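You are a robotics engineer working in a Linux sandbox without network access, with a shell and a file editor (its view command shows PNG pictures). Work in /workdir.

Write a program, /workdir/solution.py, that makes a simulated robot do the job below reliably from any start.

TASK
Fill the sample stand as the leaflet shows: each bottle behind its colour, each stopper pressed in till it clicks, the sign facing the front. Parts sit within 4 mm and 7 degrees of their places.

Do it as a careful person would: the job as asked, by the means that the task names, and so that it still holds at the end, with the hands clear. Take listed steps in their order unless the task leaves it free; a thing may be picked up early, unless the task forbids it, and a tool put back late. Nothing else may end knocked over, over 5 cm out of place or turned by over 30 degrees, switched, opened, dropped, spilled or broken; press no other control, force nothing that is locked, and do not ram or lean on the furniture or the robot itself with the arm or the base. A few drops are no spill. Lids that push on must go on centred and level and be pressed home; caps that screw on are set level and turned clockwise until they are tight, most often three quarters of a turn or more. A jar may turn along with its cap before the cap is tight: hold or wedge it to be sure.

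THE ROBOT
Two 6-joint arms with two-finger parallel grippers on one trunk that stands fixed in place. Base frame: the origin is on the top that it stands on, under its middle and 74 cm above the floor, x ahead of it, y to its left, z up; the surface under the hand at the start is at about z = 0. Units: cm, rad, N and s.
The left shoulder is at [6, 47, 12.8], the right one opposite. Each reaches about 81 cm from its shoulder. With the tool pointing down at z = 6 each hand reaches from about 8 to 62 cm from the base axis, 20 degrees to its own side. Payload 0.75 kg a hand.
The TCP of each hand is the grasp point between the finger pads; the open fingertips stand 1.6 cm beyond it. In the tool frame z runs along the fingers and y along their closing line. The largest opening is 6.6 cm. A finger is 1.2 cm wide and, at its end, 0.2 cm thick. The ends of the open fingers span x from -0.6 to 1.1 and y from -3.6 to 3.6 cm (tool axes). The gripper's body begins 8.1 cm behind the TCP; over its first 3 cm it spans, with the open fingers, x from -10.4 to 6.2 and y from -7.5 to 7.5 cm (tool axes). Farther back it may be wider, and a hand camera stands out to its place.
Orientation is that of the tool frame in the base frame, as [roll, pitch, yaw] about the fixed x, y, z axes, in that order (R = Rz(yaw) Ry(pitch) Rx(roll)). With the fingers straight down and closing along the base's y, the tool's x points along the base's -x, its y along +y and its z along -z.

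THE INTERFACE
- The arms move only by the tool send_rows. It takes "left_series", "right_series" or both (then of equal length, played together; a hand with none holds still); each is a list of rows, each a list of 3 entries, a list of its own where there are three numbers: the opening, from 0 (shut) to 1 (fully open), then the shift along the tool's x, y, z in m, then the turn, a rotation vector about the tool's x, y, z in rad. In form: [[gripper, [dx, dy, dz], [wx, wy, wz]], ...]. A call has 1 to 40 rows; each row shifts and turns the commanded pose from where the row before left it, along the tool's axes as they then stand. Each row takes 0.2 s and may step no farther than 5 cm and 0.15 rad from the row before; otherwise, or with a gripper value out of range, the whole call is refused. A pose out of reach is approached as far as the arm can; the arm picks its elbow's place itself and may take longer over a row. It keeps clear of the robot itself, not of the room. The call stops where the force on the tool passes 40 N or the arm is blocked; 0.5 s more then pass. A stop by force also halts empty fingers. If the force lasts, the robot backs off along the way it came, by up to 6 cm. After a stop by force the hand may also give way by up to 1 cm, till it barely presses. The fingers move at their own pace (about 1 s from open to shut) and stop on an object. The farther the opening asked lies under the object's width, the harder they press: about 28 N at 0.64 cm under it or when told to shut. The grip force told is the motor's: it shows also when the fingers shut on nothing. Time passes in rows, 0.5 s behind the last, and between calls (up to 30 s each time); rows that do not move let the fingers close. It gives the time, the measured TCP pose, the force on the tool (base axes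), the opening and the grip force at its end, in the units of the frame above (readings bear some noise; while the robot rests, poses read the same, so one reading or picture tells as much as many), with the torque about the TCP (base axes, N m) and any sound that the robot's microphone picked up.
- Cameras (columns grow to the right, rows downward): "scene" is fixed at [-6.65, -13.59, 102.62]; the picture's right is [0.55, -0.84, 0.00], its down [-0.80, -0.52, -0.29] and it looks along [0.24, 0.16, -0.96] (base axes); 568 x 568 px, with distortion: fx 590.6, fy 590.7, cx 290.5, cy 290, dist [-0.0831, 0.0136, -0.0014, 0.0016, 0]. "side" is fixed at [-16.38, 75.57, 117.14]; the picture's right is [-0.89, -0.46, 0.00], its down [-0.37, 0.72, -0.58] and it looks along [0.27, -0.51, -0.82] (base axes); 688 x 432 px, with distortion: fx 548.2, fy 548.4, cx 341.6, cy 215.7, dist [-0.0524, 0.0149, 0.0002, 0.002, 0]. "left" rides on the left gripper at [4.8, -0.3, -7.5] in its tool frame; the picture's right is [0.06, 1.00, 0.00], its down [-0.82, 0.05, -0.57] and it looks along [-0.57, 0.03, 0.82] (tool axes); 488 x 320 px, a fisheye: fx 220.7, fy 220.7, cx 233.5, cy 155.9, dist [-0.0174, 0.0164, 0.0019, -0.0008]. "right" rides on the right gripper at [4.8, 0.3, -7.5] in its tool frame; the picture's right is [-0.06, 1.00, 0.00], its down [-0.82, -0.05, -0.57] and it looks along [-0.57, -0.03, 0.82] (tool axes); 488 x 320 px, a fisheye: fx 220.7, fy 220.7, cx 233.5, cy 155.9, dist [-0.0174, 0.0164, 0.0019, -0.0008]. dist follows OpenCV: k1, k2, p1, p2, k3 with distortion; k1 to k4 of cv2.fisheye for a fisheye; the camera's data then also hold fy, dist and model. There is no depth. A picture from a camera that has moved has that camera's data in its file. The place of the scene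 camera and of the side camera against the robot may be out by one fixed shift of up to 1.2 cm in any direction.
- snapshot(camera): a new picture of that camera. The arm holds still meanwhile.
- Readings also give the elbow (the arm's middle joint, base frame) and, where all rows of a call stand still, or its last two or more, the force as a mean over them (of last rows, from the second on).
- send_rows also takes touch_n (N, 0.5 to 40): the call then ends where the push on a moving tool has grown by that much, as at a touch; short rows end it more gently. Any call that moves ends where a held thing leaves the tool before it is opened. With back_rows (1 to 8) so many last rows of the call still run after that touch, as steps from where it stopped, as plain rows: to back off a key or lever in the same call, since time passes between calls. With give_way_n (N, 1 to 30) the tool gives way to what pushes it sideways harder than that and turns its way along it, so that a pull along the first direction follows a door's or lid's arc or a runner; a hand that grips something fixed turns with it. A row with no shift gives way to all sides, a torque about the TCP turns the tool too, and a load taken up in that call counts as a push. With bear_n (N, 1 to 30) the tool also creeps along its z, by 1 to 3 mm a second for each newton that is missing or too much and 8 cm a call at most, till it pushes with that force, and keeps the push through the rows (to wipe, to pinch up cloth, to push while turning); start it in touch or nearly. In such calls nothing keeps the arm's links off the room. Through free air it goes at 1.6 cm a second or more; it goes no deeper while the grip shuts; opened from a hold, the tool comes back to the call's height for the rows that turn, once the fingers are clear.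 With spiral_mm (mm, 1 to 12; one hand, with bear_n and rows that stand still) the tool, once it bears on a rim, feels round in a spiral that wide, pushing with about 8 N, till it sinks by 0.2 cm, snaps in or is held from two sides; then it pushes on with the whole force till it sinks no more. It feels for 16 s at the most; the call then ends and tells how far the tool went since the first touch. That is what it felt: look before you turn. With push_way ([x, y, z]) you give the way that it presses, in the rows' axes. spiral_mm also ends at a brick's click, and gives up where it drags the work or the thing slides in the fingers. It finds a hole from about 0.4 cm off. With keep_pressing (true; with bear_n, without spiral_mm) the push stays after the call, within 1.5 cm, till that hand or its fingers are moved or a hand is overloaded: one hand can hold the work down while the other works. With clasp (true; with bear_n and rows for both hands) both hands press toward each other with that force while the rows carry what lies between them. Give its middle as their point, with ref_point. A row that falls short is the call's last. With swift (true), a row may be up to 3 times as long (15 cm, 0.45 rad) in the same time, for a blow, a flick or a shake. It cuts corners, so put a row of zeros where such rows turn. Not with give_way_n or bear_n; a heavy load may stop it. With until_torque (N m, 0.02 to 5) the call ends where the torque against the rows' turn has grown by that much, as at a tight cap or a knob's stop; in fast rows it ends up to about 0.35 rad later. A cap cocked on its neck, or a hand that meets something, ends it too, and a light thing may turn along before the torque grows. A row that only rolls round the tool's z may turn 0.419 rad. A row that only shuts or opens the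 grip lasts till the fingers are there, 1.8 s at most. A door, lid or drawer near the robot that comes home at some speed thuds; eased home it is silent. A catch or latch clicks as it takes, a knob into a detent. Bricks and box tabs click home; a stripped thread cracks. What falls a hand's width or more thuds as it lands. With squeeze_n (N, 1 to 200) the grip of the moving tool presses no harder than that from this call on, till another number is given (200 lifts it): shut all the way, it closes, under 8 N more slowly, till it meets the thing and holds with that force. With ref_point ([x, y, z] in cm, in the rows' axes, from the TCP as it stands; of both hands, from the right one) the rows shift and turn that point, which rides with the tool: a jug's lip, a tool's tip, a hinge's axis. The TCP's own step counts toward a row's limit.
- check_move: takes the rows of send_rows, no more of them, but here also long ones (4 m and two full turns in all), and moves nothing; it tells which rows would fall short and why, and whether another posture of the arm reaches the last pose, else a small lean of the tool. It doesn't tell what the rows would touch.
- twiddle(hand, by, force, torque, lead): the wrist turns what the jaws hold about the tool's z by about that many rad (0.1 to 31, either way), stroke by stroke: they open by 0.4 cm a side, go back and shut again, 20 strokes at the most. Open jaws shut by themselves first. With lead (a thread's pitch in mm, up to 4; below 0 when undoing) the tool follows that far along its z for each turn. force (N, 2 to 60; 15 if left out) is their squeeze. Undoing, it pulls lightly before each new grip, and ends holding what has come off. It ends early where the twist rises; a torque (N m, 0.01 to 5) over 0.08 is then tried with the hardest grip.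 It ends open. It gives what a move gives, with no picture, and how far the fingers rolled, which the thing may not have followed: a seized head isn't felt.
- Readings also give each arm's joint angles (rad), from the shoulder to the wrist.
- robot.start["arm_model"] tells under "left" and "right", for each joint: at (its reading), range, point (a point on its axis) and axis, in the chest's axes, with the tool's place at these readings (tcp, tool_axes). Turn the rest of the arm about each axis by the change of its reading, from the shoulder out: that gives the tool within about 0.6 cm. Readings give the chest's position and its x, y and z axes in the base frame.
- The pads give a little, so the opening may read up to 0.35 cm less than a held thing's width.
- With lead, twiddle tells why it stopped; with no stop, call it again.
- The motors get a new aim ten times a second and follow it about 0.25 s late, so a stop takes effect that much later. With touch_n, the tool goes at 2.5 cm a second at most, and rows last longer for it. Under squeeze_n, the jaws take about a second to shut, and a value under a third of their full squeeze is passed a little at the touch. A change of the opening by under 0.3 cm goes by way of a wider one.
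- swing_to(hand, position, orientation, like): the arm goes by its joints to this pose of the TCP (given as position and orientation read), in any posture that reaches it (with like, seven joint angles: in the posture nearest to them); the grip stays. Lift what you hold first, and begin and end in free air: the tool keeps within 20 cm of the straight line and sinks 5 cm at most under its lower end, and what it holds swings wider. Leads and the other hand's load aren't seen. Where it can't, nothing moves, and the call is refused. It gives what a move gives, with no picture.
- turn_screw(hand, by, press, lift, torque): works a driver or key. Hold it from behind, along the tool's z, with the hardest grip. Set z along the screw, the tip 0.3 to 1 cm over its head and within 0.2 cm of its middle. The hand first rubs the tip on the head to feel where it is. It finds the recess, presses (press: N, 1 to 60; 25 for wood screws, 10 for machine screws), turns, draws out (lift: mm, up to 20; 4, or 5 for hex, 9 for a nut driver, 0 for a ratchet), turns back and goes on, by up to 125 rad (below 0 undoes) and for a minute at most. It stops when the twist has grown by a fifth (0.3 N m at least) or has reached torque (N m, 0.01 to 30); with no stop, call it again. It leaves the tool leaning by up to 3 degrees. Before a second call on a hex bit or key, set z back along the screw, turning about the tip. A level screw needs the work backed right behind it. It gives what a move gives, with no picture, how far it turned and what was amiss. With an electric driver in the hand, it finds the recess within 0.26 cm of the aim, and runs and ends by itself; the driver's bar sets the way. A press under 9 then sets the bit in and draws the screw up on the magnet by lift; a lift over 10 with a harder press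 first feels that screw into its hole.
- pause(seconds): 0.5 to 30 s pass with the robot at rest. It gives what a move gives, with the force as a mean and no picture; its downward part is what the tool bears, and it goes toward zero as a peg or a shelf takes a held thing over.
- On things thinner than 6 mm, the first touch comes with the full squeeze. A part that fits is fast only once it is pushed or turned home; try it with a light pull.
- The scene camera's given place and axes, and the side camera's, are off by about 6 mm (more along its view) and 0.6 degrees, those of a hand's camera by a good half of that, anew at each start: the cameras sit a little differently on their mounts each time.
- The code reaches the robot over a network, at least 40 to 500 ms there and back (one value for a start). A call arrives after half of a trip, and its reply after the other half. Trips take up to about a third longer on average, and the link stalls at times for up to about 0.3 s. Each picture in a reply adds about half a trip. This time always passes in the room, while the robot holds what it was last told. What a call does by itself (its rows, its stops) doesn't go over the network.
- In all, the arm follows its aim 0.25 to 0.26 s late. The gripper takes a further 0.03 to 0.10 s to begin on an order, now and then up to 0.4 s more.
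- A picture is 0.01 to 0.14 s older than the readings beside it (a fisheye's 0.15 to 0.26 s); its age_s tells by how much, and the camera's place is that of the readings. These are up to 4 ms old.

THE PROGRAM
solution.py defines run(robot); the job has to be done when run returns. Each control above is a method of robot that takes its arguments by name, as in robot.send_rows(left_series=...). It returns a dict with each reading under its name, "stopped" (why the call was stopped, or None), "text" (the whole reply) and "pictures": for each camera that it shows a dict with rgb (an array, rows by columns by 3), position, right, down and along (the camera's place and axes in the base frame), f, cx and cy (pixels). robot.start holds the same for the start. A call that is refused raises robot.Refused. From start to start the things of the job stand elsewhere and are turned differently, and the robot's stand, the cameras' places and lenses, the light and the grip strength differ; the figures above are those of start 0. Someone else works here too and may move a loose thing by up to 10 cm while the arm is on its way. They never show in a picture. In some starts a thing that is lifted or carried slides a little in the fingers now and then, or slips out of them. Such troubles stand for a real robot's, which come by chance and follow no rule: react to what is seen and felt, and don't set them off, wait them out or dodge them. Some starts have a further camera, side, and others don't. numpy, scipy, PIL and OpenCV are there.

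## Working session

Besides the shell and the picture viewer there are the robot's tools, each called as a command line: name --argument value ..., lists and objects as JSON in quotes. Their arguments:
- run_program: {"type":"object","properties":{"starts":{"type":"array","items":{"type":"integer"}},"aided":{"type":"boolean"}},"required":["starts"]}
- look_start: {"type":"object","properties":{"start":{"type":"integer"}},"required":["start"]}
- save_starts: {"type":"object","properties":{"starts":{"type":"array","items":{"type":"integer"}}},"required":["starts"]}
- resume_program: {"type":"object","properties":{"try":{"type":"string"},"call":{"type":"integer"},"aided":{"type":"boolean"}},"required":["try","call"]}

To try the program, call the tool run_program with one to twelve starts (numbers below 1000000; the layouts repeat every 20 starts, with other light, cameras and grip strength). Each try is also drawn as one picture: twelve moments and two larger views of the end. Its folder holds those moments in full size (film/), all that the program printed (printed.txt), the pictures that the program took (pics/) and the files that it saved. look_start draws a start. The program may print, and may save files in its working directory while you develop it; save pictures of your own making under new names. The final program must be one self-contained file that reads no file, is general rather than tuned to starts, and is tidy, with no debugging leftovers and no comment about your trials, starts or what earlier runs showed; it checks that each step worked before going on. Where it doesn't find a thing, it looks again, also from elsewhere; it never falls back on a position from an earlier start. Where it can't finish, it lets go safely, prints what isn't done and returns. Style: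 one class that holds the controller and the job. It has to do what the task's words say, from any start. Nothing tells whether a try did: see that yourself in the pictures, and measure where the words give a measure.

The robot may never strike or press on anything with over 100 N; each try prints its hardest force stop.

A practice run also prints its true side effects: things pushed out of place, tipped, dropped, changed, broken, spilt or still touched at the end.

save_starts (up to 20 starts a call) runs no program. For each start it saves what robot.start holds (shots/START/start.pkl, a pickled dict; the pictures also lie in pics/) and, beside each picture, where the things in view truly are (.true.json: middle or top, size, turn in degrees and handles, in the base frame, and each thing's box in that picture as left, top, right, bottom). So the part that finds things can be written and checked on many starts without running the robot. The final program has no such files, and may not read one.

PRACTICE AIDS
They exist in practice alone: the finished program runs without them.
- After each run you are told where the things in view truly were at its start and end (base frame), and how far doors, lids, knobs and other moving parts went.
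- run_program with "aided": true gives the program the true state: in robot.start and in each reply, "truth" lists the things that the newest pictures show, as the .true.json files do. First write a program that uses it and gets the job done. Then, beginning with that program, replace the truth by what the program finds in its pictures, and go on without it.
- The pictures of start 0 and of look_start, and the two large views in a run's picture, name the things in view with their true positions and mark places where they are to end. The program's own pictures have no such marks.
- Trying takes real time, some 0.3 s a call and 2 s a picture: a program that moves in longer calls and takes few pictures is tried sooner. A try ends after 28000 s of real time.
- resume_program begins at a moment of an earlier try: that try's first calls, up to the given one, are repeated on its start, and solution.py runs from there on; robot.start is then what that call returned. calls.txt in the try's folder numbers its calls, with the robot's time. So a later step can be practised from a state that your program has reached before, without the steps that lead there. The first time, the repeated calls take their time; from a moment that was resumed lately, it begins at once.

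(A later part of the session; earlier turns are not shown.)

```bash
cd /workdir && cat src/d_see.py
```

```text
# ------------------------------------------------------------------ the filter's make-up

# An arm's errors: joint offsets, shift of its base, sag of two joints, offsets that wander with the posture.
WANDER = np.array([0.002, 0.003, 0.003, 0.005, 0.005, 0.005])
ARM_SIGMA = np.r_[[0.008] * 3, [0.045] * 3, [0.8] * 3, 0.004, 0.004, WANDER]
EYE = {camera: camera + ' camera' for camera in ('scene', 'side') + HANDS}
SIZES = {**dict.fromkeys(HANDS, len(ARM_SIGMA)), **dict.fromkeys([*EYE.values(), *KIND], 6)}
STATES = sum(SIZES.values())
INDEX = {name: slice(end - SIZES[name], end) for name, end in zip(SIZES, np.cumsum(list(SIZES.values())))}
PICTURE_NOISE = np.diag([0.04] * 3 + [0.001] * 3) ** 2
TABLE = (34, 0), (40, 70)       # middle and half size of the part that is searched
STEP = {'stand': 1.2, 'tray': 1.0, 'leaflet': 1.5, 'sign': 0.8, 'bottle': 0.6, 'stopper': 0.5}
RATING = {'stand': 0.3, 'tray': 0.45, 'leaflet': 0.4, 'sign': 0.15, 'bottle': 0.25, 'stopper': 0.3}


def sigma(level, height, tilt, yaw):
    """The covariance of a pose."""
    return np.diag([level, level, height, tilt, tilt, yaw]) ** 2


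class SampleStandJob:
    """Sees the things, moves the arms and does the job."""

    def __init__(self, robot):
        self.robot, self.reply = robot, robot.start
        self.arm = {hand: np.zeros(len(ARM_SIGMA)) for hand in HANDS}
        self.spread = np.zeros((STATES, STATES))
        self.parent, self.local, self.gain, self.shoulder = {}, {}, {}, {}
        for hand in HANDS:
            self.spread[INDEX[hand], INDEX[hand]] = np.diag(ARM_SIGMA ** 2)
            self.shoulder[hand] = np.add(self.reply['chest position'], self.reply['arm_model'][hand]['point'][1])
        for camera, picture in self.reply['pictures'].items():
            if camera in HANDS:
                mount = inv(self.reading(camera)) @ camera_pose(picture)
                self.place(EYE[camera], camera, mount, sigma(0.3, 0.3, 0.004, 0.004))
            else:
                self.place(EYE[camera], None, camera_pose(picture), sigma(1.0, 1.4, 0.012, 0.012))
        self.command = {hand: self.reading(hand) for hand in HANDS}
        self.opening = dict.fromkeys(HANDS, FULL_OPENING)
        self.bias = {hand: np.array([0.0, 0.25, -0.4, 0, 0, 0]) for hand in HANDS}
        self.calibrated, self.clicked = set(), False

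    # -------------------------------------------------------------- where things are

    def reading(self, hand):
        axes = Rotation.from_euler('xyz', self.reply[hand + '_orientation']).as_matrix()
        return frame(self.reply[hand + '_position'], axes)

    def joints(self, hand):
        return np.delete(self.reply[hand + '_joint angles'], 2)

    def width(self, hand):
        return self.reply[hand + '_width']

    def accept(self, reply):
        """Take new readings; the farther the joints have gone, the more their offsets have wandered."""
        before = {hand: self.joints(hand) for hand in HANDS}
        self.reply = reply
        self.clicked = self.clicked or 'snap' in reply.get('heard', '')
        for hand in HANDS:
            kept = np.exp(-norm(self.joints(hand) - before[hand]) / 0.8)
            part = slice(INDEX[hand].stop - 6, INDEX[hand].stop)
            self.arm[hand][-6:] *= kept
            self.spread[part] *= kept
            self.spread[:, part] *= kept
            self.spread[part, part] += (1 - kept ** 2) * np.diag(WANDER ** 2)

    @staticmethod
    def joint_error(q, arm):
        forearm = np.sin(q[1] + q[2])
        return arm[:6] + arm[11:] + (0, arm[9] * (np.sin(q[1] + 0.2) + forearm), arm[10] * forearm, 0, 0, 0)

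    def true_tool(self, hand, arm):
        """The pose of the tool, if the arm has these errors."""
        q = self.joints(hand)
        change = forward(hand, q + self.joint_error(q, arm))[0] @ inv(forward(hand, q)[0])
        return frame(self.shoulder[hand] + arm[6:9]) @ change @ frame(-self.shoulder[hand]) @ self.reading(hand)

    def joints_for(self, hand, pose):
        q = backward(hand, frame(-self.shoulder[hand] - self.arm[hand][6:9]) @ pose)
        return q - self.joint_error(q, self.arm[hand])

    def reading_for(self, hand, pose):
        return frame(self.shoulder[hand]) @ forward(hand, self.joints_for(hand, pose))[0]

    def where(self, name):
        """The pose of a hand's tool, a camera or a thing; each rides on its parent, None being the room."""
        if name is None:
            return np.eye(4)
        if name in HANDS:
            return self.true_tool(name, self.arm[name])
        return self.where(self.parent[name]) @ self.local[name]

    def slope(self, name):
        """How that pose changes, in its own frame, with the filter's state."""
        slope = np.zeros((6, STATES))
        if name in HANDS:
            back, nudges = inv(self.where(name)), 1e-4 * np.eye(len(ARM_SIGMA))
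            changes = [untwist(back @ self.true_tool(name, self.arm[name] + nudge)) for nudge in nudges]
            slope[:, INDEX[name]] = 1e4 * np.transpose(changes)
        elif name is not None:
            slope = adjoint(inv(self.local[name])) @ self.slope(self.parent[name])
            slope[:, INDEX[name]] += np.eye(6)
        return slope

    def relation(self, base, name):
        """The pose of one thing in the frame of another, and its slope."""
        pose = inv(self.where(base)) @ self.where(name)
        return pose, self.slope(name) - adjoint(inv(pose)) @ self.slope(base)

    def place(self, name, parent, pose, spread):
        """Know a thing anew."""
        self.parent[name], self.local[name] = parent, pose
        self.spread[INDEX[name]] = self.spread[:, INDEX[name]] = 0
        self.loosen(name, spread)

    def loosen(self, name, spread):
        self.spread[INDEX[name], INDEX[name]] += spread

    def attach(self, name, parent):
        """Let a thing ride on another from now on."""
        change = np.eye(STATES)
        self.local[name], change[INDEX[name]] = self.relation(parent, name)
        self.parent[name] = parent
        self.spread = change @ self.spread @ change.T

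    def forget(self, name):
        for child in [child for child, parent in self.parent.items() if parent == name]:
            self.forget(child)
        self.parent.pop(name, None)
        self.local.pop(name, None)

    def load(self, hand):
        """The part that the hand holds, or None."""
        return next((name for name in PARTS if self.parent.get(name) == hand), None)

    def solids(self, *left_out):
        """The solids of all things that are known, but for the named ones and what rides on them."""
        def counts(name):
            return name is None or name in HANDS or (name not in left_out and counts(self.parent[name]))
        return [solid for name in KIND if name in self.local and counts(name)
                for solid in moved(self.where(name), SOLIDS[KIND[name]])]

    def limb(self, hand, pose=None):
        """The solids of an arm as it stands, or with its tool at the pose."""
        q = self.joints(hand) if pose is None else self.joints_for(hand, pose)
        pose = self.where(hand) if pose is None else pose
        shoulder = self.shoulder[hand] + self.arm[hand][6:9]
        elbow, wrist = shoulder + forward(hand, q)[1:]
        return moved(pose, GRIPPER + fingers(self.width(hand))) + [
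            rod(shoulder, elbow, 4), rod(elbow, wrist, 3.5), rod(wrist, apply(pose, -14 * Z), 3.5)]

    def body(self):
        return [TRUNK] + [solid for hand in HANDS for solid in moved(flat(*self.shoulder[hand][:2]), ARM_BASE)]

    # -------------------------------------------------------------- seeing

    def look(self, camera):
        """A new picture, balanced, with a mask of the part that is free of the hand's own fingers."""
        view = dict(self.robot.snapshot(camera=camera)['pictures'][camera], camera=camera, likeness={})
        gain = table_gain(view['rgb'])
        if gain is not None:
            self.gain[camera] = gain
        view['image'] = cv2.GaussianBlur((view['rgb'] * self.gain.get(camera, 1.0)).astype(np.float32), (0, 0), 0.7)
        view['tint'] = tint(view['image'])
        view['lens'] = np.zeros(view['rgb'].shape[:2], np.uint8)
        view['lens'][2:-2, 2:-2] = 255
        view['free'] = view['lens'].copy()
        if camera in HANDS:
            rows, columns = np.indices(view['lens'].shape)
            view['free'][np.hypot(columns - view['cx'], rows - view['cy']) > 1.08 * view['f']] = 0
            for side in (-1, 1):
                lines = apply(inv(self.local[EYE[camera]]), finger_lines(self.width(camera), side))
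                (tip, corner), (_, root), (_, knuckle) = project(view, lines)
                outside = view['cx'] + side * 300
                shape = np.int32([tip, corner, root, (root[0], 400), (outside, 400), (outside, knuckle[1] - 18),
                                  knuckle + (side * 15, -6), knuckle])
                cv2.fillPoly(view['free'], [shape], 0)
                cv2.polylines(view['free'], [shape], True, 0, 7)
        view['pose'] = self.where(EYE[camera])
        return view

    def screens(self, view, name):
        """The solids that may hide a thing in the picture."""
        arms = [solid for hand in HANDS if hand != view['camera'] for solid in self.limb(hand)]
        others = [solid for other in KIND if other in self.local and other != name
                  for solid in moved(self.where(other), SOLIDS[KIND[other]])]
        return others + arms + self.body()

    def search(self, view, name, centre, reach, attitudes):
        """The rating and the pose at which the picture best shows a thing, within reach of the centre."""
        kind, eye, screens = KIND[name], view['pose'][:3, 3], self.screens(view, name)
        step = min(STEP[kind], np.min(reach) / 4)
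        poses = scatter(square(centre, reach, step), attitudes)
        core = cells(view, poses, [CORE[kind]])
        poses = poses[((view['free'][core] > 0) & (likeness(view, 'table')[core] < 0.6))[:, 0]]
        if len(poses):
            core = apply(poses, [CORE[kind]])[:, 0]
            poses = poses[~blocked(eye, core, screens) & (distance(core, self.solids(name)) > 0.2)]
        if not len(poses):
            return 0.0, None
        for share in (0.5, 0.25, 0.12, 0):
            ratings = rate(view, MARKS[name], facing(poses, eye) if kind in ROUND else poses)
            best = poses[np.argsort(-ratings)[:20]]
            poses = jostle(best, share * step, share * np.array([0] if kind in ROUND else [-0.1, 0, 0.1]))
        return ratings.max(), best[0]

    def play(self, name):
        """The covariance of the ways in which a thing may have been moved without notice."""
        parent = self.parent[name]
        if parent in HANDS:
            change = adjoint(inv(self.local[name]) @ frame(PAD))
            return change @ np.diag([0.4, 0.03, 0.5, 0.015, 0.1, 0.015]) ** 2 @ change.T
        if parent == 'stand' or parent in BOTTLES:
            return sigma(0.2, 0.6, 0.04, 0.01)
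        change = adjoint(frame(axes=self.where(name)[:3, :3].T))
        return change @ sigma(0.8, 0.02, 0.002, 0.06) @ change.T

    def outline(self, view, name):
        """A function that gives the edges of a thing which nothing hides from the eye."""
        screens = self.screens(view, name)

        def visible(eye):
            model = OUTLINES[name](eye)
            return model[~blocked(eye, model[:, :3], moved(inv(view['guess']), screens))]
        return visible

    def in_sight(self, view, name):
        """Whether enough of a thing's edges should show in the picture for it to be fitted."""
        view['guess'] = self.where(name)
        seen = inv(view['pose']) @ view['guess']
        points = self.outline(view, name)(inv(seen)[:3, 3])[:, :3]
        shown = np.sum(view['free'][cells(view, view['guess'][None], points)] > 0)
        return shown > 2.5 * LEAST_EDGES[KIND[name]] and norm(seen[:3, 3]) < 45

    def learn(self, view, name, outline, fitted):
        """Update the filter from the edges of a thing that were found at the fitted pose."""
        while True:
            seen, slope = self.relation(EYE[view['camera']], name)
            spread = slope @ self.spread @ slope.T + PICTURE_NOISE
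            _, _, fitted, left = fit_edges(view, seen, spread, outline, (2, 2), fitted)
            gain = self.spread @ slope.T @ inv(spread)
            news = untwist(inv(seen) @ fitted)
            change = gain @ news
            for hand in HANDS:
                self.arm[hand] += change[INDEX[hand]]
            for other in self.local:
                self.local[other] = self.local[other] @ twist(change[INDEX[other]])
            if max(abs(change[INDEX[hand]][:6]).max() for hand in HANDS) < 0.02:
                break
        self.spread = self.spread - gain @ (spread - left) @ gain.T
        self.spread = (self.spread + self.spread.T) / 2
        view['pose'] = self.where(EYE[view['camera']])

    def observe(self, view, name, guesses):
        """Fit a thing's edges, starting from each guess of its pose, and learn from the best fit."""
        seen, slope = self.relation(EYE[view['camera']], name)
        spread, play = slope @ self.spread @ slope.T + PICTURE_NOISE, self.play(name)
        outline, best = self.outline(view, name), (0, 0.0)
        for guess in guesses:
            view['guess'], start = guess, inv(view['pose']) @ guess
            widest = np.clip(0.6 * view['f'] / norm(apply(start, CORE[KIND[name]])), 4, 12)
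            fit = fit_edges(view, start, spread + play, outline, np.geomspace(widest, 2, 6), start)
            best = max(best, fit, key=lambda fit: fit[0] * fit[1])
        if best[0] < LEAST_EDGES[KIND[name]] or best[1] < LEAST_SHARE[KIND[name]]:
            return False
        view['guess'], news = view['pose'] @ best[2], untwist(inv(seen) @ best[2])
        if news @ np.linalg.solve(spread + best[3], news) > 25:
            self.loosen(name, play * max(1, news @ np.linalg.solve(spread + play, news)))
        self.learn(view, name, outline, best[2])
        return True

    def observe_fingers(self, view):
        """Learn from the fingers' edges how the camera sits on the hand."""
        hand, bare = view['camera'], dict(view, free=view['lens'])
        model = finger_outline(self.width(hand))
        seen, slope = self.relation(EYE[hand], hand)
        good, share, fitted, _ = fit_edges(bare, seen, slope @ self.spread @ slope.T + PICTURE_NOISE,
                                           lambda eye: model, (24, 24, 16, 12, 8, 5, 3, 2), seen)
        if good < 50 or share < 0.6:
            return False
        self.learn(bare, hand, lambda eye: model, fitted)
        return True

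    def track(self, view, name, reach=0.0):
        """Observe a thing where it should be or, as it may have been moved, within reach of there."""
        pose, kind = self.where(name), KIND[name]
        guesses = [pose]
        if reach:
            turns = [0] if kind in ROUND else np.arange(-1, 1.01, 0.1) * min(0.1 * reach, 1)
            attitudes = [frame(pose[2, 3] * Z, turn(angle * Z) @ pose[:3, :3]) for angle in turns]
            rating, found = self.search(view, name, pose[:3, 3], reach, attitudes)
            guesses += [found] if rating > RATING[kind] else []
        return self.observe(view, name, guesses)

    def track_tray(self, view):
        """Follow the tray, and the stoppers in it, if it has been moved."""
        pose = self.where('tray')
        attitudes = [flat(0, 0, yaw_of(pose) + angle) for angle in np.arange(-1, 1.01, 0.125)]
        rating, found = self.search(view, 'tray', pose[:3, 3], 12, attitudes)
        if rating > max(RATING['tray'], rate(view, MARKS['tray'], pose[None])[0] + 0.15):
            self.place('tray', None, found, sigma(0.5, 0.02, 0.002, 0.04))

    def discover(self, view, names):
        """Search the whole picture for things whose place isn't known; the surest are taken first."""
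        names = list(names)
        while names:
            found = {name: self.search(view, name, *TABLE, RESTS[KIND[name]]) for name in names}
            name = max(names, key=lambda name: found[name][0])
            names.remove(name)
            rating, pose = found[name]
            if rating < RATING[KIND[name]]:
                continue
            self.place(name, None, pose, sigma(1.0, 0.02, 0.002, 0.05))
            if name in OUTLINES and not self.observe(view, name, [pose]):
                self.forget(name)
```

```bash
cd /workdir && cat src/e_move.py src/f_plan.py
```

```text
    # -------------------------------------------------------------- weighing poses

    def bearing(self, hand, place):
        return heading(place - self.shoulder[hand])

    def strain(self, hand, pose, slack=0.0):
        """A cost for being near the arm's limits; infinite beyond them."""
        q = self.joints_for(hand, pose)
        margin = np.r_[q - JOINT_MIN, JOINT_MAX - q]
        if margin.min() < -slack:
            return np.inf
        return 2.5 * np.sum(np.maximum(1 - margin / COMFORT, 0) ** 2) + 0.2 * q[3] ** 2 + 0.05 * q[5] ** 2

    @staticmethod
    def room(poses, shape, solids, table=True):
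        """The least gap, beyond what they need, between the points of a shape at the poses and the solids."""
        points = apply(np.array(poses), shape[0])
        gaps = distance(points, solids)
        return np.min((np.minimum(gaps, points[..., 2]) if table else gaps) - shape[1])

    def obstacles(self, hand, *left_out):
        return self.solids(*left_out) + self.body() + self.limb(OTHER[hand], self.parking(OTHER[hand]))

    def easiest(self, hand, poses, rise, opening, hard, soft):
        """The cost and the best of the poses to come straight down on, clear of hard and far from soft solids."""
        shape, best = hand_points(opening), (np.inf, None)
        strains = [self.strain(hand, pose) + self.strain(hand, raised(pose, rise)) for pose in poses]
        for k in np.argsort(strains):
            if strains[k] >= best[0]:
                break
            way = [raised(poses[k], height) for height in np.linspace(0, rise, 4)]
            cost = strains[k] + 4 * max(1 - self.room(way, shape, soft, table=False) / 1.5, 0) ** 2
            if cost < best[0] and self.room(way, shape, hard) > 0:
                best = cost, poses[k]
        return best

    def vantage(self, hand, point, yaws, reach=22.0, slant=0.55, avoid=()):
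        """A pose from which the hand's camera sees the point; as nearly as may be from the wished place."""
        options = []
        for yaw, aside, steeper, farther in grid(yaws, wrap(circle(20)), (-0.2, 0, 0.2, 0.4, 0.6), (0, 5, 10, 16)):
            pose = viewpoint(point, yaw + aside, reach + farther, slant + steeper)
            cost = 2 * aside ** 2 + 6 * steeper ** 2 + 0.15 * farther
            options.append((cost + self.strain(hand, pose) if cost < 12 else np.inf, pose))
        shape, solids = hand_points(self.opening[hand]), self.obstacles(hand) + list(avoid)
        for cost, pose in sorted(options, key=lambda option: option[0]):
            if cost < np.inf and self.room([pose], shape, solids) > (2 if hand in self.calibrated else 4):
                return pose
        raise RuntimeError(f'the {hand} hand has no place to look from')

    @staticmethod
    def parking(hand):
        return tool((23, 64 * SIDE[hand], 28), 0.8 * SIDE[hand])

    def aloft(self, hand, pose, height):
        """The pose lifted to the height and drawn in till the arm reaches it."""
        pose = raised(pose, max(height - pose[2, 3], 0))
        wrist = apply(pose, -HAND_LENGTH * Z) - self.shoulder[hand] - self.arm[hand][6:9]
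        excess = norm(wrist[:2]) - np.sqrt(max(59.0 ** 2 - wrist[2] ** 2, 0))
        return frame(-max(excess, 0) * unit(wrist * (1, 1, 0))) @ pose

    def route(self, hand, goal):
        """Poses that lead up, across and down to the goal, no higher than the things on the way require."""
        start, load, pivot = self.where(hand), self.load(hand), self.shoulder[hand]
        points, need = hand_points(self.width(hand) if load else max(self.opening[hand], self.width(hand)))
        if load:
            carried = skin(moved(self.local[load], SOLIDS[KIND[load]]))
            points, need = np.vstack([points, carried]), np.r_[need, np.full(len(carried), 0.2)]
        shape, solids = (points, need), self.solids(load) + self.body() + self.limb(OTHER[hand])
        ends = min(self.room([start, goal], shape, solids) - 0.2, 0.3)
        best = (-np.inf, None)
        for extra, radius in grid((0, 3, 6, 9, 13, 18), (0, 38)):
            height = max(start[2, 3], goal[2, 3]) + extra
            up, over = self.aloft(hand, start, height), self.aloft(hand, goal, height)
            stops = [up, over]
            if radius:
                bearings = [self.bearing(hand, pose[:3, 3]) for pose in stops]
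                stops[1:1] = [self.drawn_in(hand, pose, bearing, radius) for pose, bearing in zip(stops, bearings)]
            across = [pose for a, b in zip(stops, stops[1:]) for pose in arc(a, b, pivot)]
            path = line(start, up) + across + line(over, goal)
            if all(self.strain(hand, pose, slack=0.1) < np.inf for pose in path[1:]):
                spare = min(self.room(across, shape, solids) - 1.5, self.room(path, shape, solids) - ends)
                best = max(best, (spare, path), key=lambda option: option[0])
                if spare >= 0:
                    break
        if best[0] < -1.2:
            raise RuntimeError(f'the {hand} hand finds no free way')
        return best[1]

    def drawn_in(self, hand, pose, bearing, radius):
        """The pose with its wrist brought to a middling radius and its yaw in line with the arm."""
        axes = turn((bearing - yaw_of(pose)) * Z) @ pose[:3, :3]
        place = self.shoulder[hand] + turn(bearing * Z) @ (radius * X) + HAND_LENGTH * axes[:, 2]
        return frame((*place[:2], pose[2, 3]), axes)

    # -------------------------------------------------------------- moving

    def send(self, hand, targets, hold=1, **options):
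        """Command the poses, given as they should read, in turn. False if a touch ended the move."""
        grip = float(np.clip(self.opening[hand] / FULL_OPENING, 0, 1))
        steps, commanded = [], [self.command[hand]]
        for target in targets:
            for pose in line(commanded[-1], target, 4.5, 0.14):
                steps.append(untwist(inv(commanded[-1]) @ pose))
                commanded.append(pose)
        rows = [[grip, (step[:3] / 100).tolist(), step[3:].tolist()] for step in steps + [np.zeros(6)] * hold]
        for first in range(0, len(rows), 40):
            self.accept(self.robot.send_rows(**{hand + '_series': rows[first:first + 40]}, **options))
            self.command[hand] = commanded[min(first + 40, len(steps))]
            stopped = self.reply['stopped']
            if 'as far along as the tool got' in self.reply['text']:
                heights = [pose[2, 3] for pose in commanded]
                nearest = commanded[np.argmin(abs(np.array(heights) - self.reading(hand)[2, 3]))]
                self.command[hand] = raised(nearest, self.reading(hand)[2, 3] - nearest[2, 3])
                return False
            if stopped or 'short by' in self.reply['text'] or 'spiral_mm' in options:
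                self.command[hand] = self.reading(hand)
                if 'spiral_mm' not in options:
                    raise RuntimeError(f'the {hand} arm was stopped: {stopped or "out of reach"}')
        return True

    def travel(self, hand, goal):
        path = self.route(hand, goal)
        self.send(hand, [self.reading_for(hand, raised(pose, 0.5)) for pose in path])
        self.check_load(hand)

    def park(self, hand):
        if norm(self.where(hand)[:3, 3] - self.parking(hand)[:3, 3]) > 5:
            self.opening[hand] = 0 if self.load(hand) else FULL_OPENING
            self.travel(hand, self.parking(hand))

    def grip(self, hand, opening):
        self.opening[hand] = opening
        self.send(hand, [], hold=2)

    def slide(self, hand, shift, step, **options):
        """Shift the commanded pose, and with it the friction's offset, along a straight line."""
        return self.send(hand, line(self.command[hand], frame(shift) @ self.command[hand], step), **options)

    def lift(self, hand, height):
        """Go straight up; the joints' friction would draw the tool inward as it starts."""
        start = self.command[hand]
        outward = turn(self.bearing(hand, start[:3, 3]) * Z) @ (0.3, 0, 1)
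        top = self.aloft(hand, self.where(hand), self.where(hand)[2, 3] + height)
        first = frame(outward) @ start
        last = frame(outward + top[:3, 3] - self.where(hand)[:3, 3]) @ start
        self.send(hand, line(start, first, 0.6) + line(first, last, 1.0))
        self.check_load(hand)

    def lower(self, hand, z, force):
        """Go straight down to a height, or till something is met; friction alone doesn't stop it twice."""
        self.clicked = False
        for _ in range(6):
            before = self.where(hand)[2, 3]
            if before < z + 0.1 or self.slide(hand, (z - before) * Z, 0.4, touch_n=force):
                break
            if self.clicked or before - self.where(hand)[2, 3] < 0.25:
                break
        return self.where(hand)[2, 3] - z

    def settle(self, hand, goal, tip, tolerance):
        """Come down on the goal always the same way, so that the joints' friction can be allowed for."""
        target, axes = self.reading_for(hand, goal), turn(self.bearing(hand, goal[:3, 3]) * Z)
        for _ in range(4):
            shift, twisted = (axes @ self.bias[hand].reshape(2, 3).T).T
            aim = frame(apply(target, tip) - shift, turn(-twisted) @ target[:3, :3]) @ frame(-tip)
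            above = raised(aim, SETTLE_RISE)
            aside = frame(0.9 * axes[:, 1]) @ raised(above, 0.4)
            self.send(hand, [aside, aside, above] + line(above, aim, 0.7))
            miss = apply(self.reading(hand), tip) - apply(target, tip)
            askew = untwist(self.reading(hand) @ inv(target))[3:]
            self.bias[hand] = np.clip(self.bias[hand] + 0.9 * np.r_[miss @ axes, askew @ axes], -BIAS_MAX, BIAS_MAX)
            if norm(miss[:2]) < tolerance and abs(miss[2]) < 0.4 and norm(askew) < 0.02:
                break
        self.check_load(hand)

    def align(self, hand, goal, tips, tolerance, watch):
        """Settle on goal() and watch() by turns, till the tips lie over their places."""
        for attempt in range(5):
            if norm(self.where(hand)[:2, 3] - goal()[:2, 3]) > 2 or self.where(hand)[2, 3] > goal()[2, 3] + 5:
                self.travel(hand, raised(goal(), SETTLE_RISE))
            self.settle(hand, goal(), tips.mean(0), 0.7 * tolerance)
            watch()
            miss = apply(self.where(hand), tips) - apply(goal(), tips)
            if norm(miss[:, :2], axis=1).max() < tolerance * (1 + 0.25 * attempt):
                return
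        raise RuntimeError(f'the {hand} hand does not come to rest on its mark')

    def check_load(self, hand):
        name = self.load(hand)
        if name and not self.holds(hand, name):
            raise RuntimeError(f'{name} has slipped out of the fingers')

    def holds(self, hand, name):
        least, most = WIDTH[KIND[name]]
        return least < self.width(hand) < most

    # -------------------------------------------------------------- choosing hands and grips

    def grips(self, name):
        """Groups of tool poses that hold a part; those of a group hold it alike."""
        pose, kind = self.where(name), KIND[name]
        if kind == 'sign':
            return [[pose @ grip] for grip in SIGN_GRIPS]
        pad = apply(pose, PAD_HEIGHT[kind] * Z)
        if tilt_of(pose) < 0.3:
            return [[pinch(pad, yaw, lean) for yaw in circle(24)] for lean in LEANS]
        return [[pinch(pad, heading(pose[:3, 2]) + flip, lean)] for flip, lean in grid((0, np.pi), LYING_LEANS)]

    def picking(self, hand, name, poses, extra=()):
        """The cost and the best of the tool poses for taking a part."""
        kind = KIND[name]
        return self.easiest(hand, poses, PICK_RISE[kind] + SETTLE_RISE + 1, OPENING[kind],
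                            self.obstacles(hand) + list(extra),
                            self.obstacles(hand, name, 'holder') if kind != 'stopper' else self.obstacles(hand, 'tray'))

    def seat(self, name):
        base, pose = SEATS[name]
        return self.where(base) @ pose

    def placing(self, hand, name, held):
        """The cost and the best tool pose for seating a part that lies so in the hand."""
        kind, seat = KIND[name], self.seat(name)
        poses = [seat @ flat(0, 0, spin) @ inv(held) for spin in circle(24 if kind in ROUND else 1)]
        soft = [solid for other in ('leaflet',) + PARTS if other in self.local and other not in (name, SEATS[name][0])
                for solid in moved(self.where(other), SOLIDS[KIND[other]])]
        cost, pose = self.easiest(hand, poses, CLEAR_HEIGHT - seat[2, 3], OPENING[kind],
                                  self.obstacles(hand, name), soft + self.body())
        return cost + awkwardness(held), pose

    def best_placing(self, name):
        """The least cost at which a bottle or a stopper could be seated, by either hand with any grip."""
        pad = PAD_HEIGHT[KIND[name]] * Z
        return min(self.placing(hand, name, inv(pinch(pad, 0, lean)))[0] for hand in HANDS for lean in LEANS)

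    def setting(self, hand, name, held):
        """The cost and the tool pose for standing a part on a free spot between the arms."""
        solids = self.obstacles(hand, name)
        spots = grid(np.arange(12, 50, 3), np.arange(-21, 22, 3), [2])
        gaps = distance(spots, solids, 9)
        reaches = np.max([norm(spots - self.shoulder[side], axis=1) for side in HANDS], 0)
        best = (np.inf, None)
        for k in [k for k in np.argsort(reaches - 2 * gaps) if gaps[k] > 4][:6]:
            poses = [flat(*spots[k, :2], spin) @ inv(held) for spin in circle(16)]
            option = self.easiest(hand, poses, 8, FULL_OPENING, solids, solids)
            best = min(best, option, key=lambda option: option[0])
            if best[0] < 1.5:
                break
        return best

    def handover(self, hand, held, offers):
        """The cost, the sign's pose and the other hand's grip for passing it on; offers lists (cost, grip)."""
        other, shape = OTHER[hand], hand_points(OPENING['sign'])
        giver = moved(inv(held), GRIPPER + fingers(OPENING['sign']))
        best = (np.inf, None, None)
        for cost, grip in offers:
            if cost >= best[0]:
                break
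            way = [raised(grip, height) for height in (-PICK_RISE['sign'] - 1, 0, 3, 6)]
            if self.room(way, shape, giver, table=False) < 0.6:
                continue
            for pose in MEETINGS:
                total = cost + self.strain(hand, raised(pose @ inv(held), 5))
                total += self.strain(other, raised(pose @ grip, 7)) if total < best[0] else 0
                if total < best[0] and self.room([pose @ inv(held), pose @ grip], shape, self.solids('sign')) > 2:
                    best = total, pose, grip
        return best

    def offers(self, hand):
        """The grips with which a hand could seat the sign, with their costs, the cheapest first."""
        costs = [self.placing(hand, 'sign', inv(grip))[0] for grip in SIGN_GRIPS]
        return [(costs[k], SIGN_GRIPS[k]) for k in np.argsort(costs) if costs[k] < np.inf]

    def detour(self, hand, name):
        """A function that gives the cost of seating a part, held in a given way, by passing it on first."""
        if name == 'sign':
            offers = self.offers(OTHER[hand])
            return lambda held: PASSING_COST + awkwardness(held) + self.handover(hand, held, offers)[0]
        best = self.best_placing(name)
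        return lambda held: PASSING_COST + awkwardness(held) + best + self.setting(hand, name, held)[0]

    def choose_grip(self, name):
        """The hand and the tool pose with which a part is best taken, seeing where it has to go."""
        options = []
        for hand in HANDS:
            for poses in self.grips(name):
                cost, pose = self.picking(hand, name, poses)
                if pose is not None:
                    held = inv(pose) @ self.where(name)
                    options.append([cost + self.placing(hand, name, held)[0], hand, pose, cost, held])
        if not options:
            raise RuntimeError(f'{name} is out of reach')
        best, detours = min(options, key=lambda option: option[0]), {}
        for option in sorted(options, key=lambda option: option[3] + awkwardness(option[4])):
            _, hand, _, cost, held = option
            if cost + PASSING_COST + awkwardness(held) < best[0]:
                detours[hand] = detours.get(hand) or self.detour(hand, name)
                option[0] = min(option[0], cost + detours[hand](held))
                best = min(best, option, key=lambda option: option[0])
        if best[0] == np.inf:
            raise RuntimeError(f'no grip brings {name} to its place')
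        return best[1:3]
```

```bash
cd /workdir && cat src/g_job.py dev/wrap.py dev/build.sh
```

```text
    # -------------------------------------------------------------- looking for things

    def overviews(self):
        """Pictures of the table, from one place after the other."""
        for hand in HANDS:
            self.park(hand)
        yield from (self.look(camera) for camera in ('scene', 'side') if EYE[camera] in self.local)
        for hand in [hand for hand in HANDS if not self.load(hand)]:
            self.ready(hand)
            for point in LOOKOUTS * (1, SIDE[hand], 1):
                self.travel(hand, self.vantage(hand, point, [self.bearing(hand, point)], 36))
                yield self.look(hand)

    def find(self, *names):
        """Look from more and more places till all the things are found."""
        for view in self.overviews():
            if 'stand' in self.local:
                self.track(view, 'stand', 12)
            if 'tray' in self.local:
                self.track_tray(view)
            for kind in STEP:
                self.discover(view, [name for name in names if KIND[name] == kind and name not in self.local])
            if all(name in self.local for name in names):
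                return
        raise RuntimeError('not found: ' + ', '.join(name for name in names if name not in self.local))

    def survey(self):
        self.find('stand', 'leaflet', 'tray', 'sign', *BOTTLES)
        self.place('holder', 'sign', frame(-self.where('sign')[2, 3] * Z), sigma(0.1, 0.1, 0.01, 0.01))
        for name, seat in zip(STOPPERS, TRAY_SEATS):
            self.place(name, 'tray', frame(seat), sigma(0.1, 0.04, 0.01, 0.01))

    def ready(self, hand):
        """Clear the way for a hand; the first time, learn its errors by looking at the stand from all round."""
        self.park(OTHER[hand])
        if hand in self.calibrated or 'stand' not in self.local:
            return
        fingers_seen, stand_seen = self.observe_fingers(self.look(hand)), 0
        for aside, reach, slant in CALIBRATION_VIEWS:
            point = apply(self.where('stand'), STAND_TOP * Z)
            self.travel(hand, self.vantage(hand, point, [self.bearing(hand, point) + aside], reach, slant))
            view = self.look(hand)
            fingers_seen += self.observe_fingers(view)
            stand_seen += self.track(view, 'stand', 2 if stand_seen else 8) or self.track(view, 'stand', 14)
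            if fingers_seen and stand_seen >= 4:
                self.calibrated.add(hand)
                return
        if not stand_seen:
            self.forget('stand')
        raise RuntimeError(f'the {hand} camera could not be calibrated')

    def inspect(self, hand, name):
        """Look at a part that is to be taken, and at those that stand round it."""
        view = self.look(hand)
        if self.parent[name] == 'tray':
            self.track_tray(view)
        if not (self.track(view, name, 2) or self.parent[name] != 'tray' and self.track(view, name, 12)):
            return None
        for other in BOTTLES + ('sign',):
            if other != name and self.parent.get(other, 'lost') is None and self.in_sight(view, other):
                self.track(view, other, 2) or self.track(view, other, 12)
        return view

    def check_colour(self, view, name):
        """Make sure that a bottle's label has the colour that it was taken for."""
        pose = facing(self.where(name)[None], view['pose'][:3, 3])
        colour = max(BOTTLES, key=lambda colour: rate(view, MARKS[colour][:2], pose)[0])
        if colour != name and not self.seated(colour):
            self.forget(name)
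            self.place(colour, None, pose[0], sigma(0.3, 0.02, 0.002, 0.01))
            raise RuntimeError(f'the bottle taken for {name} is {colour}')

    # -------------------------------------------------------------- taking parts

    def fetch(self, name):
        if name not in self.local:
            self.find(name)
        hand, pose = self.choose_grip(name)
        self.ready(hand)
        self.opening[hand] = FULL_OPENING
        for aside, reach in ((0, 20), (0.9, 26), (-0.9, 32)):
            point = apply(self.where(name), CORE[KIND[name]])
            yaws = yaw_of(pose) + aside + (np.array([0.8, -0.8]) if name == 'sign' else 0)
            self.travel(hand, self.vantage(hand, point, np.atleast_1d(yaws), reach))
            view = self.inspect(hand, name)
            if view:
                break
        else:
            self.forget(name)
            raise RuntimeError(f'{name} is no longer where it was')
        if name in BOTTLES:
            self.check_colour(view, name)
        chosen, pose = self.choose_grip(name)
        if chosen == hand:
            self.grasp(hand, name, pose)
            self.lift(hand, DEPTH[KIND[name]] + 3)

    def grasp(self, hand, name, pose):
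        """Come down on a part with the tool at the pose and shut the fingers."""
        kind, grip = KIND[name], inv(self.where(name)) @ pose

        def watch():
            view = self.look(hand)
            if self.in_sight(view, name) and not self.track(view, name, 0 if name == 'sign' else 1.5):
                raise RuntimeError(f'{name} is not under the fingers')

        self.opening[hand] = OPENING[kind]
        self.align(hand, lambda: raised(self.where(name) @ grip, PICK_RISE[kind]), PAD[None], 0.18, watch)
        if self.lower(hand, (self.where(name) @ grip)[2, 3], 6) > 0.7:
            raise RuntimeError(f'the fingers met something over {name}')
        held = inv(self.where(hand)) @ self.where(name)
        self.grip(hand, 0)
        if not self.holds(hand, name):
            raise RuntimeError(f'{name} was not gripped')
        if self.parent[name] == 'tray':
            self.loosen('tray', sigma(0.2, 0, 0, 0.015))
        if name == 'sign' and self.parent.get('holder') == 'sign':
            self.attach('holder', None)
        self.place(name, hand, centred(held, kind), np.zeros((6, 6)))
        self.loosen(name, 0.1 * self.play(name) + sigma(0.03, 0.03, 0.004, 0.004))

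    # -------------------------------------------------------------- bringing them to their places

    def deliver(self, hand, name):
        """Seat the part in the hand, or pass it on where that is easier."""
        self.park(OTHER[hand])
        held = self.local[name]
        cost, pose = self.placing(hand, name, held)
        if cost > PASSING_COST and cost >= self.detour(hand, name)(held):
            return self.hand_over(hand) if name == 'sign' else self.set_down(hand, name)
        seat = self.seat(name)
        self.travel(hand, raised(pose, CLEAR_HEIGHT - seat[2, 3]))
        camera = self.send_observer(hand, pose, seat) if name == 'sign' else hand
        self.watch(camera, name)
        if norm(self.seat(name)[:3, 3] - seat[:3, 3]) < 1.5:
            self.insert(hand, name, pose, camera)

    def send_observer(self, hand, pose, sign):
        """Bring the free hand to where it sees the face of the sign, held by the other with the tool at the pose."""
        other, point = OTHER[hand], apply(sign, 6 * Z)
        if other not in self.calibrated:
            self.ready(other)
            self.travel(hand, raised(pose, CLEAR_HEIGHT - sign[2, 3]))
        avoid = self.limb(hand) + self.limb(hand, pose) + moved(sign, SOLIDS['sign'])
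        self.opening[other] = FULL_OPENING
        self.travel(other, self.vantage(other, point, yaw_of(sign) + np.array([0.5, -0.5]) * np.pi, 30, 1.0, avoid))
        return other

    def watch(self, camera, name):
        """See the part in the hand together with the place where it is to go."""
        view, base = self.look(camera), SEATS[name][0]
        if self.in_sight(view, 'stand') and not (self.track(view, 'stand') or self.track(view, 'stand', 12)):
            self.find('stand')
            raise RuntimeError('the stand is not where it was')
        if base != 'stand':
            self.track(view, base)
        if not self.track(view, name):
            raise RuntimeError(f'{name} cannot be made out in the hand')

    def insert(self, hand, name, pose, camera):
        """Bring a part over its seat, lower it in, let go and check it."""
        kind, (base, seat) = KIND[name], SEATS[name]
        spin = flat(0, 0, yaw_of(inv(self.seat(name)) @ pose @ self.local[name]) if kind in ROUND else 0)

        def goal(height=DEPTH[kind] + 1):
            return raised(self.seat(name) @ spin @ inv(self.local[name]), height)

        for attempt in range(4):
            tips = apply(self.local[name], FEET[kind])
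            self.align(hand, goal, tips, 0.1, lambda: self.watch(camera, name))
            height = self.lower(hand, goal(-0.4)[2, 3], 4) - 0.4
            if kind == 'stopper' and not self.clicked:
                self.send(hand, [], hold=8, bear_n=10, spiral_mm=4)
            self.loosen('stand', sigma(0.1, 0, 0, 0.005))
            if self.clicked if kind == 'stopper' else height < 0.6:
                break
            self.lift(hand, 2 + DEPTH[kind] - height)
            self.loosen(name, 0.1 * self.play(name))
            self.watch(camera, name)
        else:
            raise RuntimeError(f'{name} does not go in')
        self.release(hand, name, base, seat @ spin, OPENING[kind])
        view = self.look(camera)
        self.track(view, 'stand')
        if self.in_sight(view, name) and not self.track(view, name):
            self.forget(name)
            raise RuntimeError(f'{name} is not in its place')

    def release(self, hand, name, parent, pose, opening):
        self.place(name, parent, pose, sigma(0.3 if parent is None else 0.1, 0.03, 0.005, 0.005))
        self.grip(hand, opening)
        self.lift(hand, PICK_RISE[KIND[name]] + 2)

    def set_down(self, hand, name):
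        """Stand a part upright on a free spot of the table."""
        _, pose = self.setting(hand, name, self.local[name])
        if pose is None:
            raise RuntimeError(f'there is no free spot for {name}')
        spot = pose @ self.local[name]
        self.travel(hand, raised(pose, 5))
        self.track(self.look(hand), name)
        pose = spot @ inv(self.local[name])
        self.settle(hand, raised(pose, 1.5), self.local[name][:3, 3], 0.4)
        if self.lower(hand, pose[2, 3] - 0.6, 3) > 1.3:
            raise RuntimeError(f'something is under {name}')
        self.release(hand, name, None, flat(*self.where(name)[:2, 3], yaw_of(spot)), FULL_OPENING)

    def hand_over(self, hand):
        """Pass the sign to the other hand in the air."""
        other = OTHER[hand]
        self.ready(other)
        _, meeting, grip = self.handover(hand, self.local['sign'], self.offers(other))
        if meeting is None:
            raise RuntimeError('the sign cannot be passed on')
        pose = meeting @ inv(self.local['sign'])
        self.travel(hand, pose)
        self.track(self.look(self.send_observer(hand, pose, meeting)), 'sign')
        self.grasp(other, 'sign', self.where('sign') @ grip)
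        self.grip(hand, OPENING['sign'])
        self.lift(hand, PICK_RISE['sign'] + 2)
        self.park(hand)
        self.check_load(other)

    # -------------------------------------------------------------- the job

    def seated(self, name):
        base, seat = SEATS[name]
        if self.parent.get(name) != base:
            return False
        miss = inv(seat) @ self.local[name]
        return norm(miss[:2, 3]) < 0.4 and miss[2, 3] < 0.4 and tilt_of(miss) < 0.12

    def recover(self):
        """After a trouble, give up what has slipped out and get the hands clear of the things."""
        for hand in HANDS:
            name = self.load(hand)
            if name and not self.holds(hand, name):
                self.forget(name)
            if not self.load(hand):
                self.grip(hand, max(self.opening[hand], min(self.width(hand) + 2, FULL_OPENING)))
            if self.where(hand)[2, 3] < 20:
                self.lift(hand, 6)

    def complete(self, name):
        """Work on a part, step by step and again after each trouble, till it is seated."""
        trouble = None
        for _ in range(12):
            try:
                if trouble:
                    self.recover()
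                    trouble = None
                if self.seated(name):
                    return
                if self.parent.get(name) in HANDS:
                    self.deliver(self.parent[name], name)
                else:
                    self.fetch(name)
            except (RuntimeError, self.robot.Refused) as error:
                trouble = error
                self.note(error)
        raise RuntimeError(f'{name} could not be seated: {trouble}')

    def note(self, trouble):
        print('trying again:', trouble)

    def run(self):
        try:
            self.survey()
            for name in PARTS:
                self.complete(name)
        except (RuntimeError, self.robot.Refused) as error:
            print(error)
        for hand in HANDS:
            self.park(hand)
        missing = [name for name in PARTS if not self.seated(name)]
        print('not done: ' + ', '.join(missing) if missing else 'the stand is filled')


def run(robot):
    SampleStandJob(robot).run()


# ---------------- dev wrapper
import pickle, traceback, time, copy
NM={'root bottle':'red','ginger bottle':'yellow','turmeric bottle':'orange','galangal bottle':'green','cinnamon bottle':'brown','clove bottle':'black',
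 'sample stand':'stand','market sign':'sign','stand leaflet':'leaflet'}
MID={'bottle':4.1,'stopper':1.3,'sign':7.25,'stand':2.0,'leaflet':13.3}
def fmt(x): return str(np.round(x,2).tolist()).replace(', ',' ') if isinstance(x,(np.ndarray,float,np.floating,list)) else str(x)
class Recorder:
    def __init__(s,robot):
        s._r=robot; s.start=robot.start; s.Refused=robot.Refused; s.log=[('start',{},robot.start)]; s.out=open('out.txt','w'); s.truth=robot.start.get('truth',[]); s.states={}; s.pic=0
    def __getattr__(s,name):
        def call(**k):
            r=getattr(s._r,name)(**k); s.log.append((name,k,r))
            if name=='snapshot': s.truth=r.get('truth',[]); s.pic=len(s.log)-1
            else:
                ex=[l for l in r['text'].split('\n') if not l.startswith(('left_','right_','chest','t:','left joints','right joints'))]
                if ex: print(f'     [{len(s.log)-1}]',' | '.join(l.split('; the commanded')[0].replace('the force on the tool changed by as much as was asked','touch') for l in ex)[:330],file=s.out)
            return r
        return call
    def say(s,*a): print(f'[{len(s.log)-1}]',*[fmt(x) for x in a],file=s.out,flush=True)
    def close(s):
        s.out.close(); pickle.dump((s.log,s.states),open('log.pkl','wb'))
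_fit=fit_edges; LAST={}
def fit_edges(*a):
    r=_fit(*a)
    if len(a[4])>2: LAST.setdefault('f',[]).append(r[:2])
    return r
class Dev(SampleStandJob):
    troubles=0
    def say(s,*a): s.robot.say(*a)
    def note(s,t): s.troubles+=1; s.say('TROUBLE',t)
    def mid(s,n): return apply(s.where(n),MID[KIND[n]]*Z)
    def true(s,n):
        if n not in s.local or KIND[n] not in MID: return None
        L=[t for t in s.robot.truth if NM.get(t['name'])==n or (KIND[n]=='stopper' and 'cork' in t['name'])]
        return min(L,key=lambda t:norm(t['centre']-s.mid(n))) if L else None
    def err(s,n):
        t=s.true(n)
        if t is None: return ''
        o=' err '+fmt(s.mid(n)-t['centre'])+f' tilt {np.degrees(tilt_of(s.where(n))):.1f}/{t["tilt"]}'
        if KIND[n] not in ROUND: o+=f' dyaw {np.degrees(wrap(yaw_of(s.where(n))-np.radians(t["yaw"]))):.1f}'
        return o
    def look(s,c):
        v=super().look(c); s.keep(); return v
    def keep(s):
        s.robot.states[s.robot.pic]=copy.deepcopy({k:(v.astype(np.float32) if k=='spread' else v) for k,v in s.__dict__.items() if k!='robot'})
    def observe(s,v,n,g):
        LAST['f']=[]; before=s.mid(n); sp=np.trace(s.spread[INDEX[n],INDEX[n]]); s.loose=False
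        r=super().observe(v,n,g)
        s.say('   ',v['camera'][0],n,'ok' if r else 'FAIL',' '.join(f'{a}/{b:.2f}' for a,b in LAST['f']),f'd={norm(s.mid(n)-before):.2f}','MOVED' if s.loose else '',s.err(n)); return r
    def loosen(s,n,sp): s.loose=True; super().loosen(n,sp)
    def observe_fingers(s,v):
        LAST['f']=[]; r=super().observe_fingers(v); s.say('    fingers',r,' '.join(f'{a}/{b:.2f}' for a,b in LAST['f'])); return r
    def search(s,v,n,c,reach,att):
        r=super().search(v,n,c,reach,att)
        if np.min(reach)>3 and (n not in BOTTLES or np.min(reach)<20): s.say('      search',n,f'{r[0]:.2f}',None if r[1] is None else np.r_[r[1][:2,3],np.degrees(yaw_of(r[1]))])
        return r
    def lower(s,h,z,f):
        n=s.load(h)
        if n and SEATS[n][0] in s.local and norm(s.seat(n)[:2,3]-s.where(n)[:2,3])<2:
            b=SEATS[n][0]; t,tb=s.true(n),s.true(b)
            if t and tb:
                R=s.where('stand')[:3,:3]; e=(s.mid(n)-t['centre'])-(s.mid(b)-tb['centre'])
                s.say('  OVER',n,'est miss',(s.where(n)[:3,3]-s.seat(n)[:3,3])@R,'rel err',e@R)
        r=super().lower(h,z,f); s.say('  lowered',h,f'{r:.2f}','F',s.reply[h+'_wrist_force']); return r
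    def settle(s,h,g,tip,tol):
        n=len(s.robot.log); super().settle(h,g,tip,tol); s.say('  settled in',len(s.robot.log)-n,apply(s.where(h),tip)-apply(g,tip),'bias',s.bias[h])
def _logged(name):
    def f(s,*a):
        s.say(name.upper(),*[(x if isinstance(x,str) else np.r_[x[:3,3],yaw_of(x),np.arccos(-x[2,2])]) for x in a if isinstance(x,str) or getattr(x,'shape',0)==(4,4) and name!='release'],f't={s.reply["t"]}')
        return getattr(SampleStandJob,name)(s,*a)
    return f
for _n in ('find','fetch','grasp','deliver','insert','set_down','hand_over','release','recover','send_observer'): setattr(Dev,_n,_logged(_n))
def run(robot):
    r=Recorder(robot); j=Dev(r); t0=time.time()
    try: exp(j) if 'exp' in globals() else j.run()
    except Exception: r.say(traceback.format_exc()); print(traceback.format_exc()[-400:])
    print('troubles',j.troubles,'pics',len(r.states),'calls',len(r.log),'real',int(time.time()-t0),'cpu',int(time.process_time()))
    r.close()
#!/bin/bash
# dev/build.sh [dev [extra files]]
cd /workdir
if [ "$1" = dev ]; then shift; cat src/*.py dev/wrap.py "$@" > solution.py; else cat src/*.py > solution.py; fi
python -m py_compile solution.py && wc -l solution.py
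```

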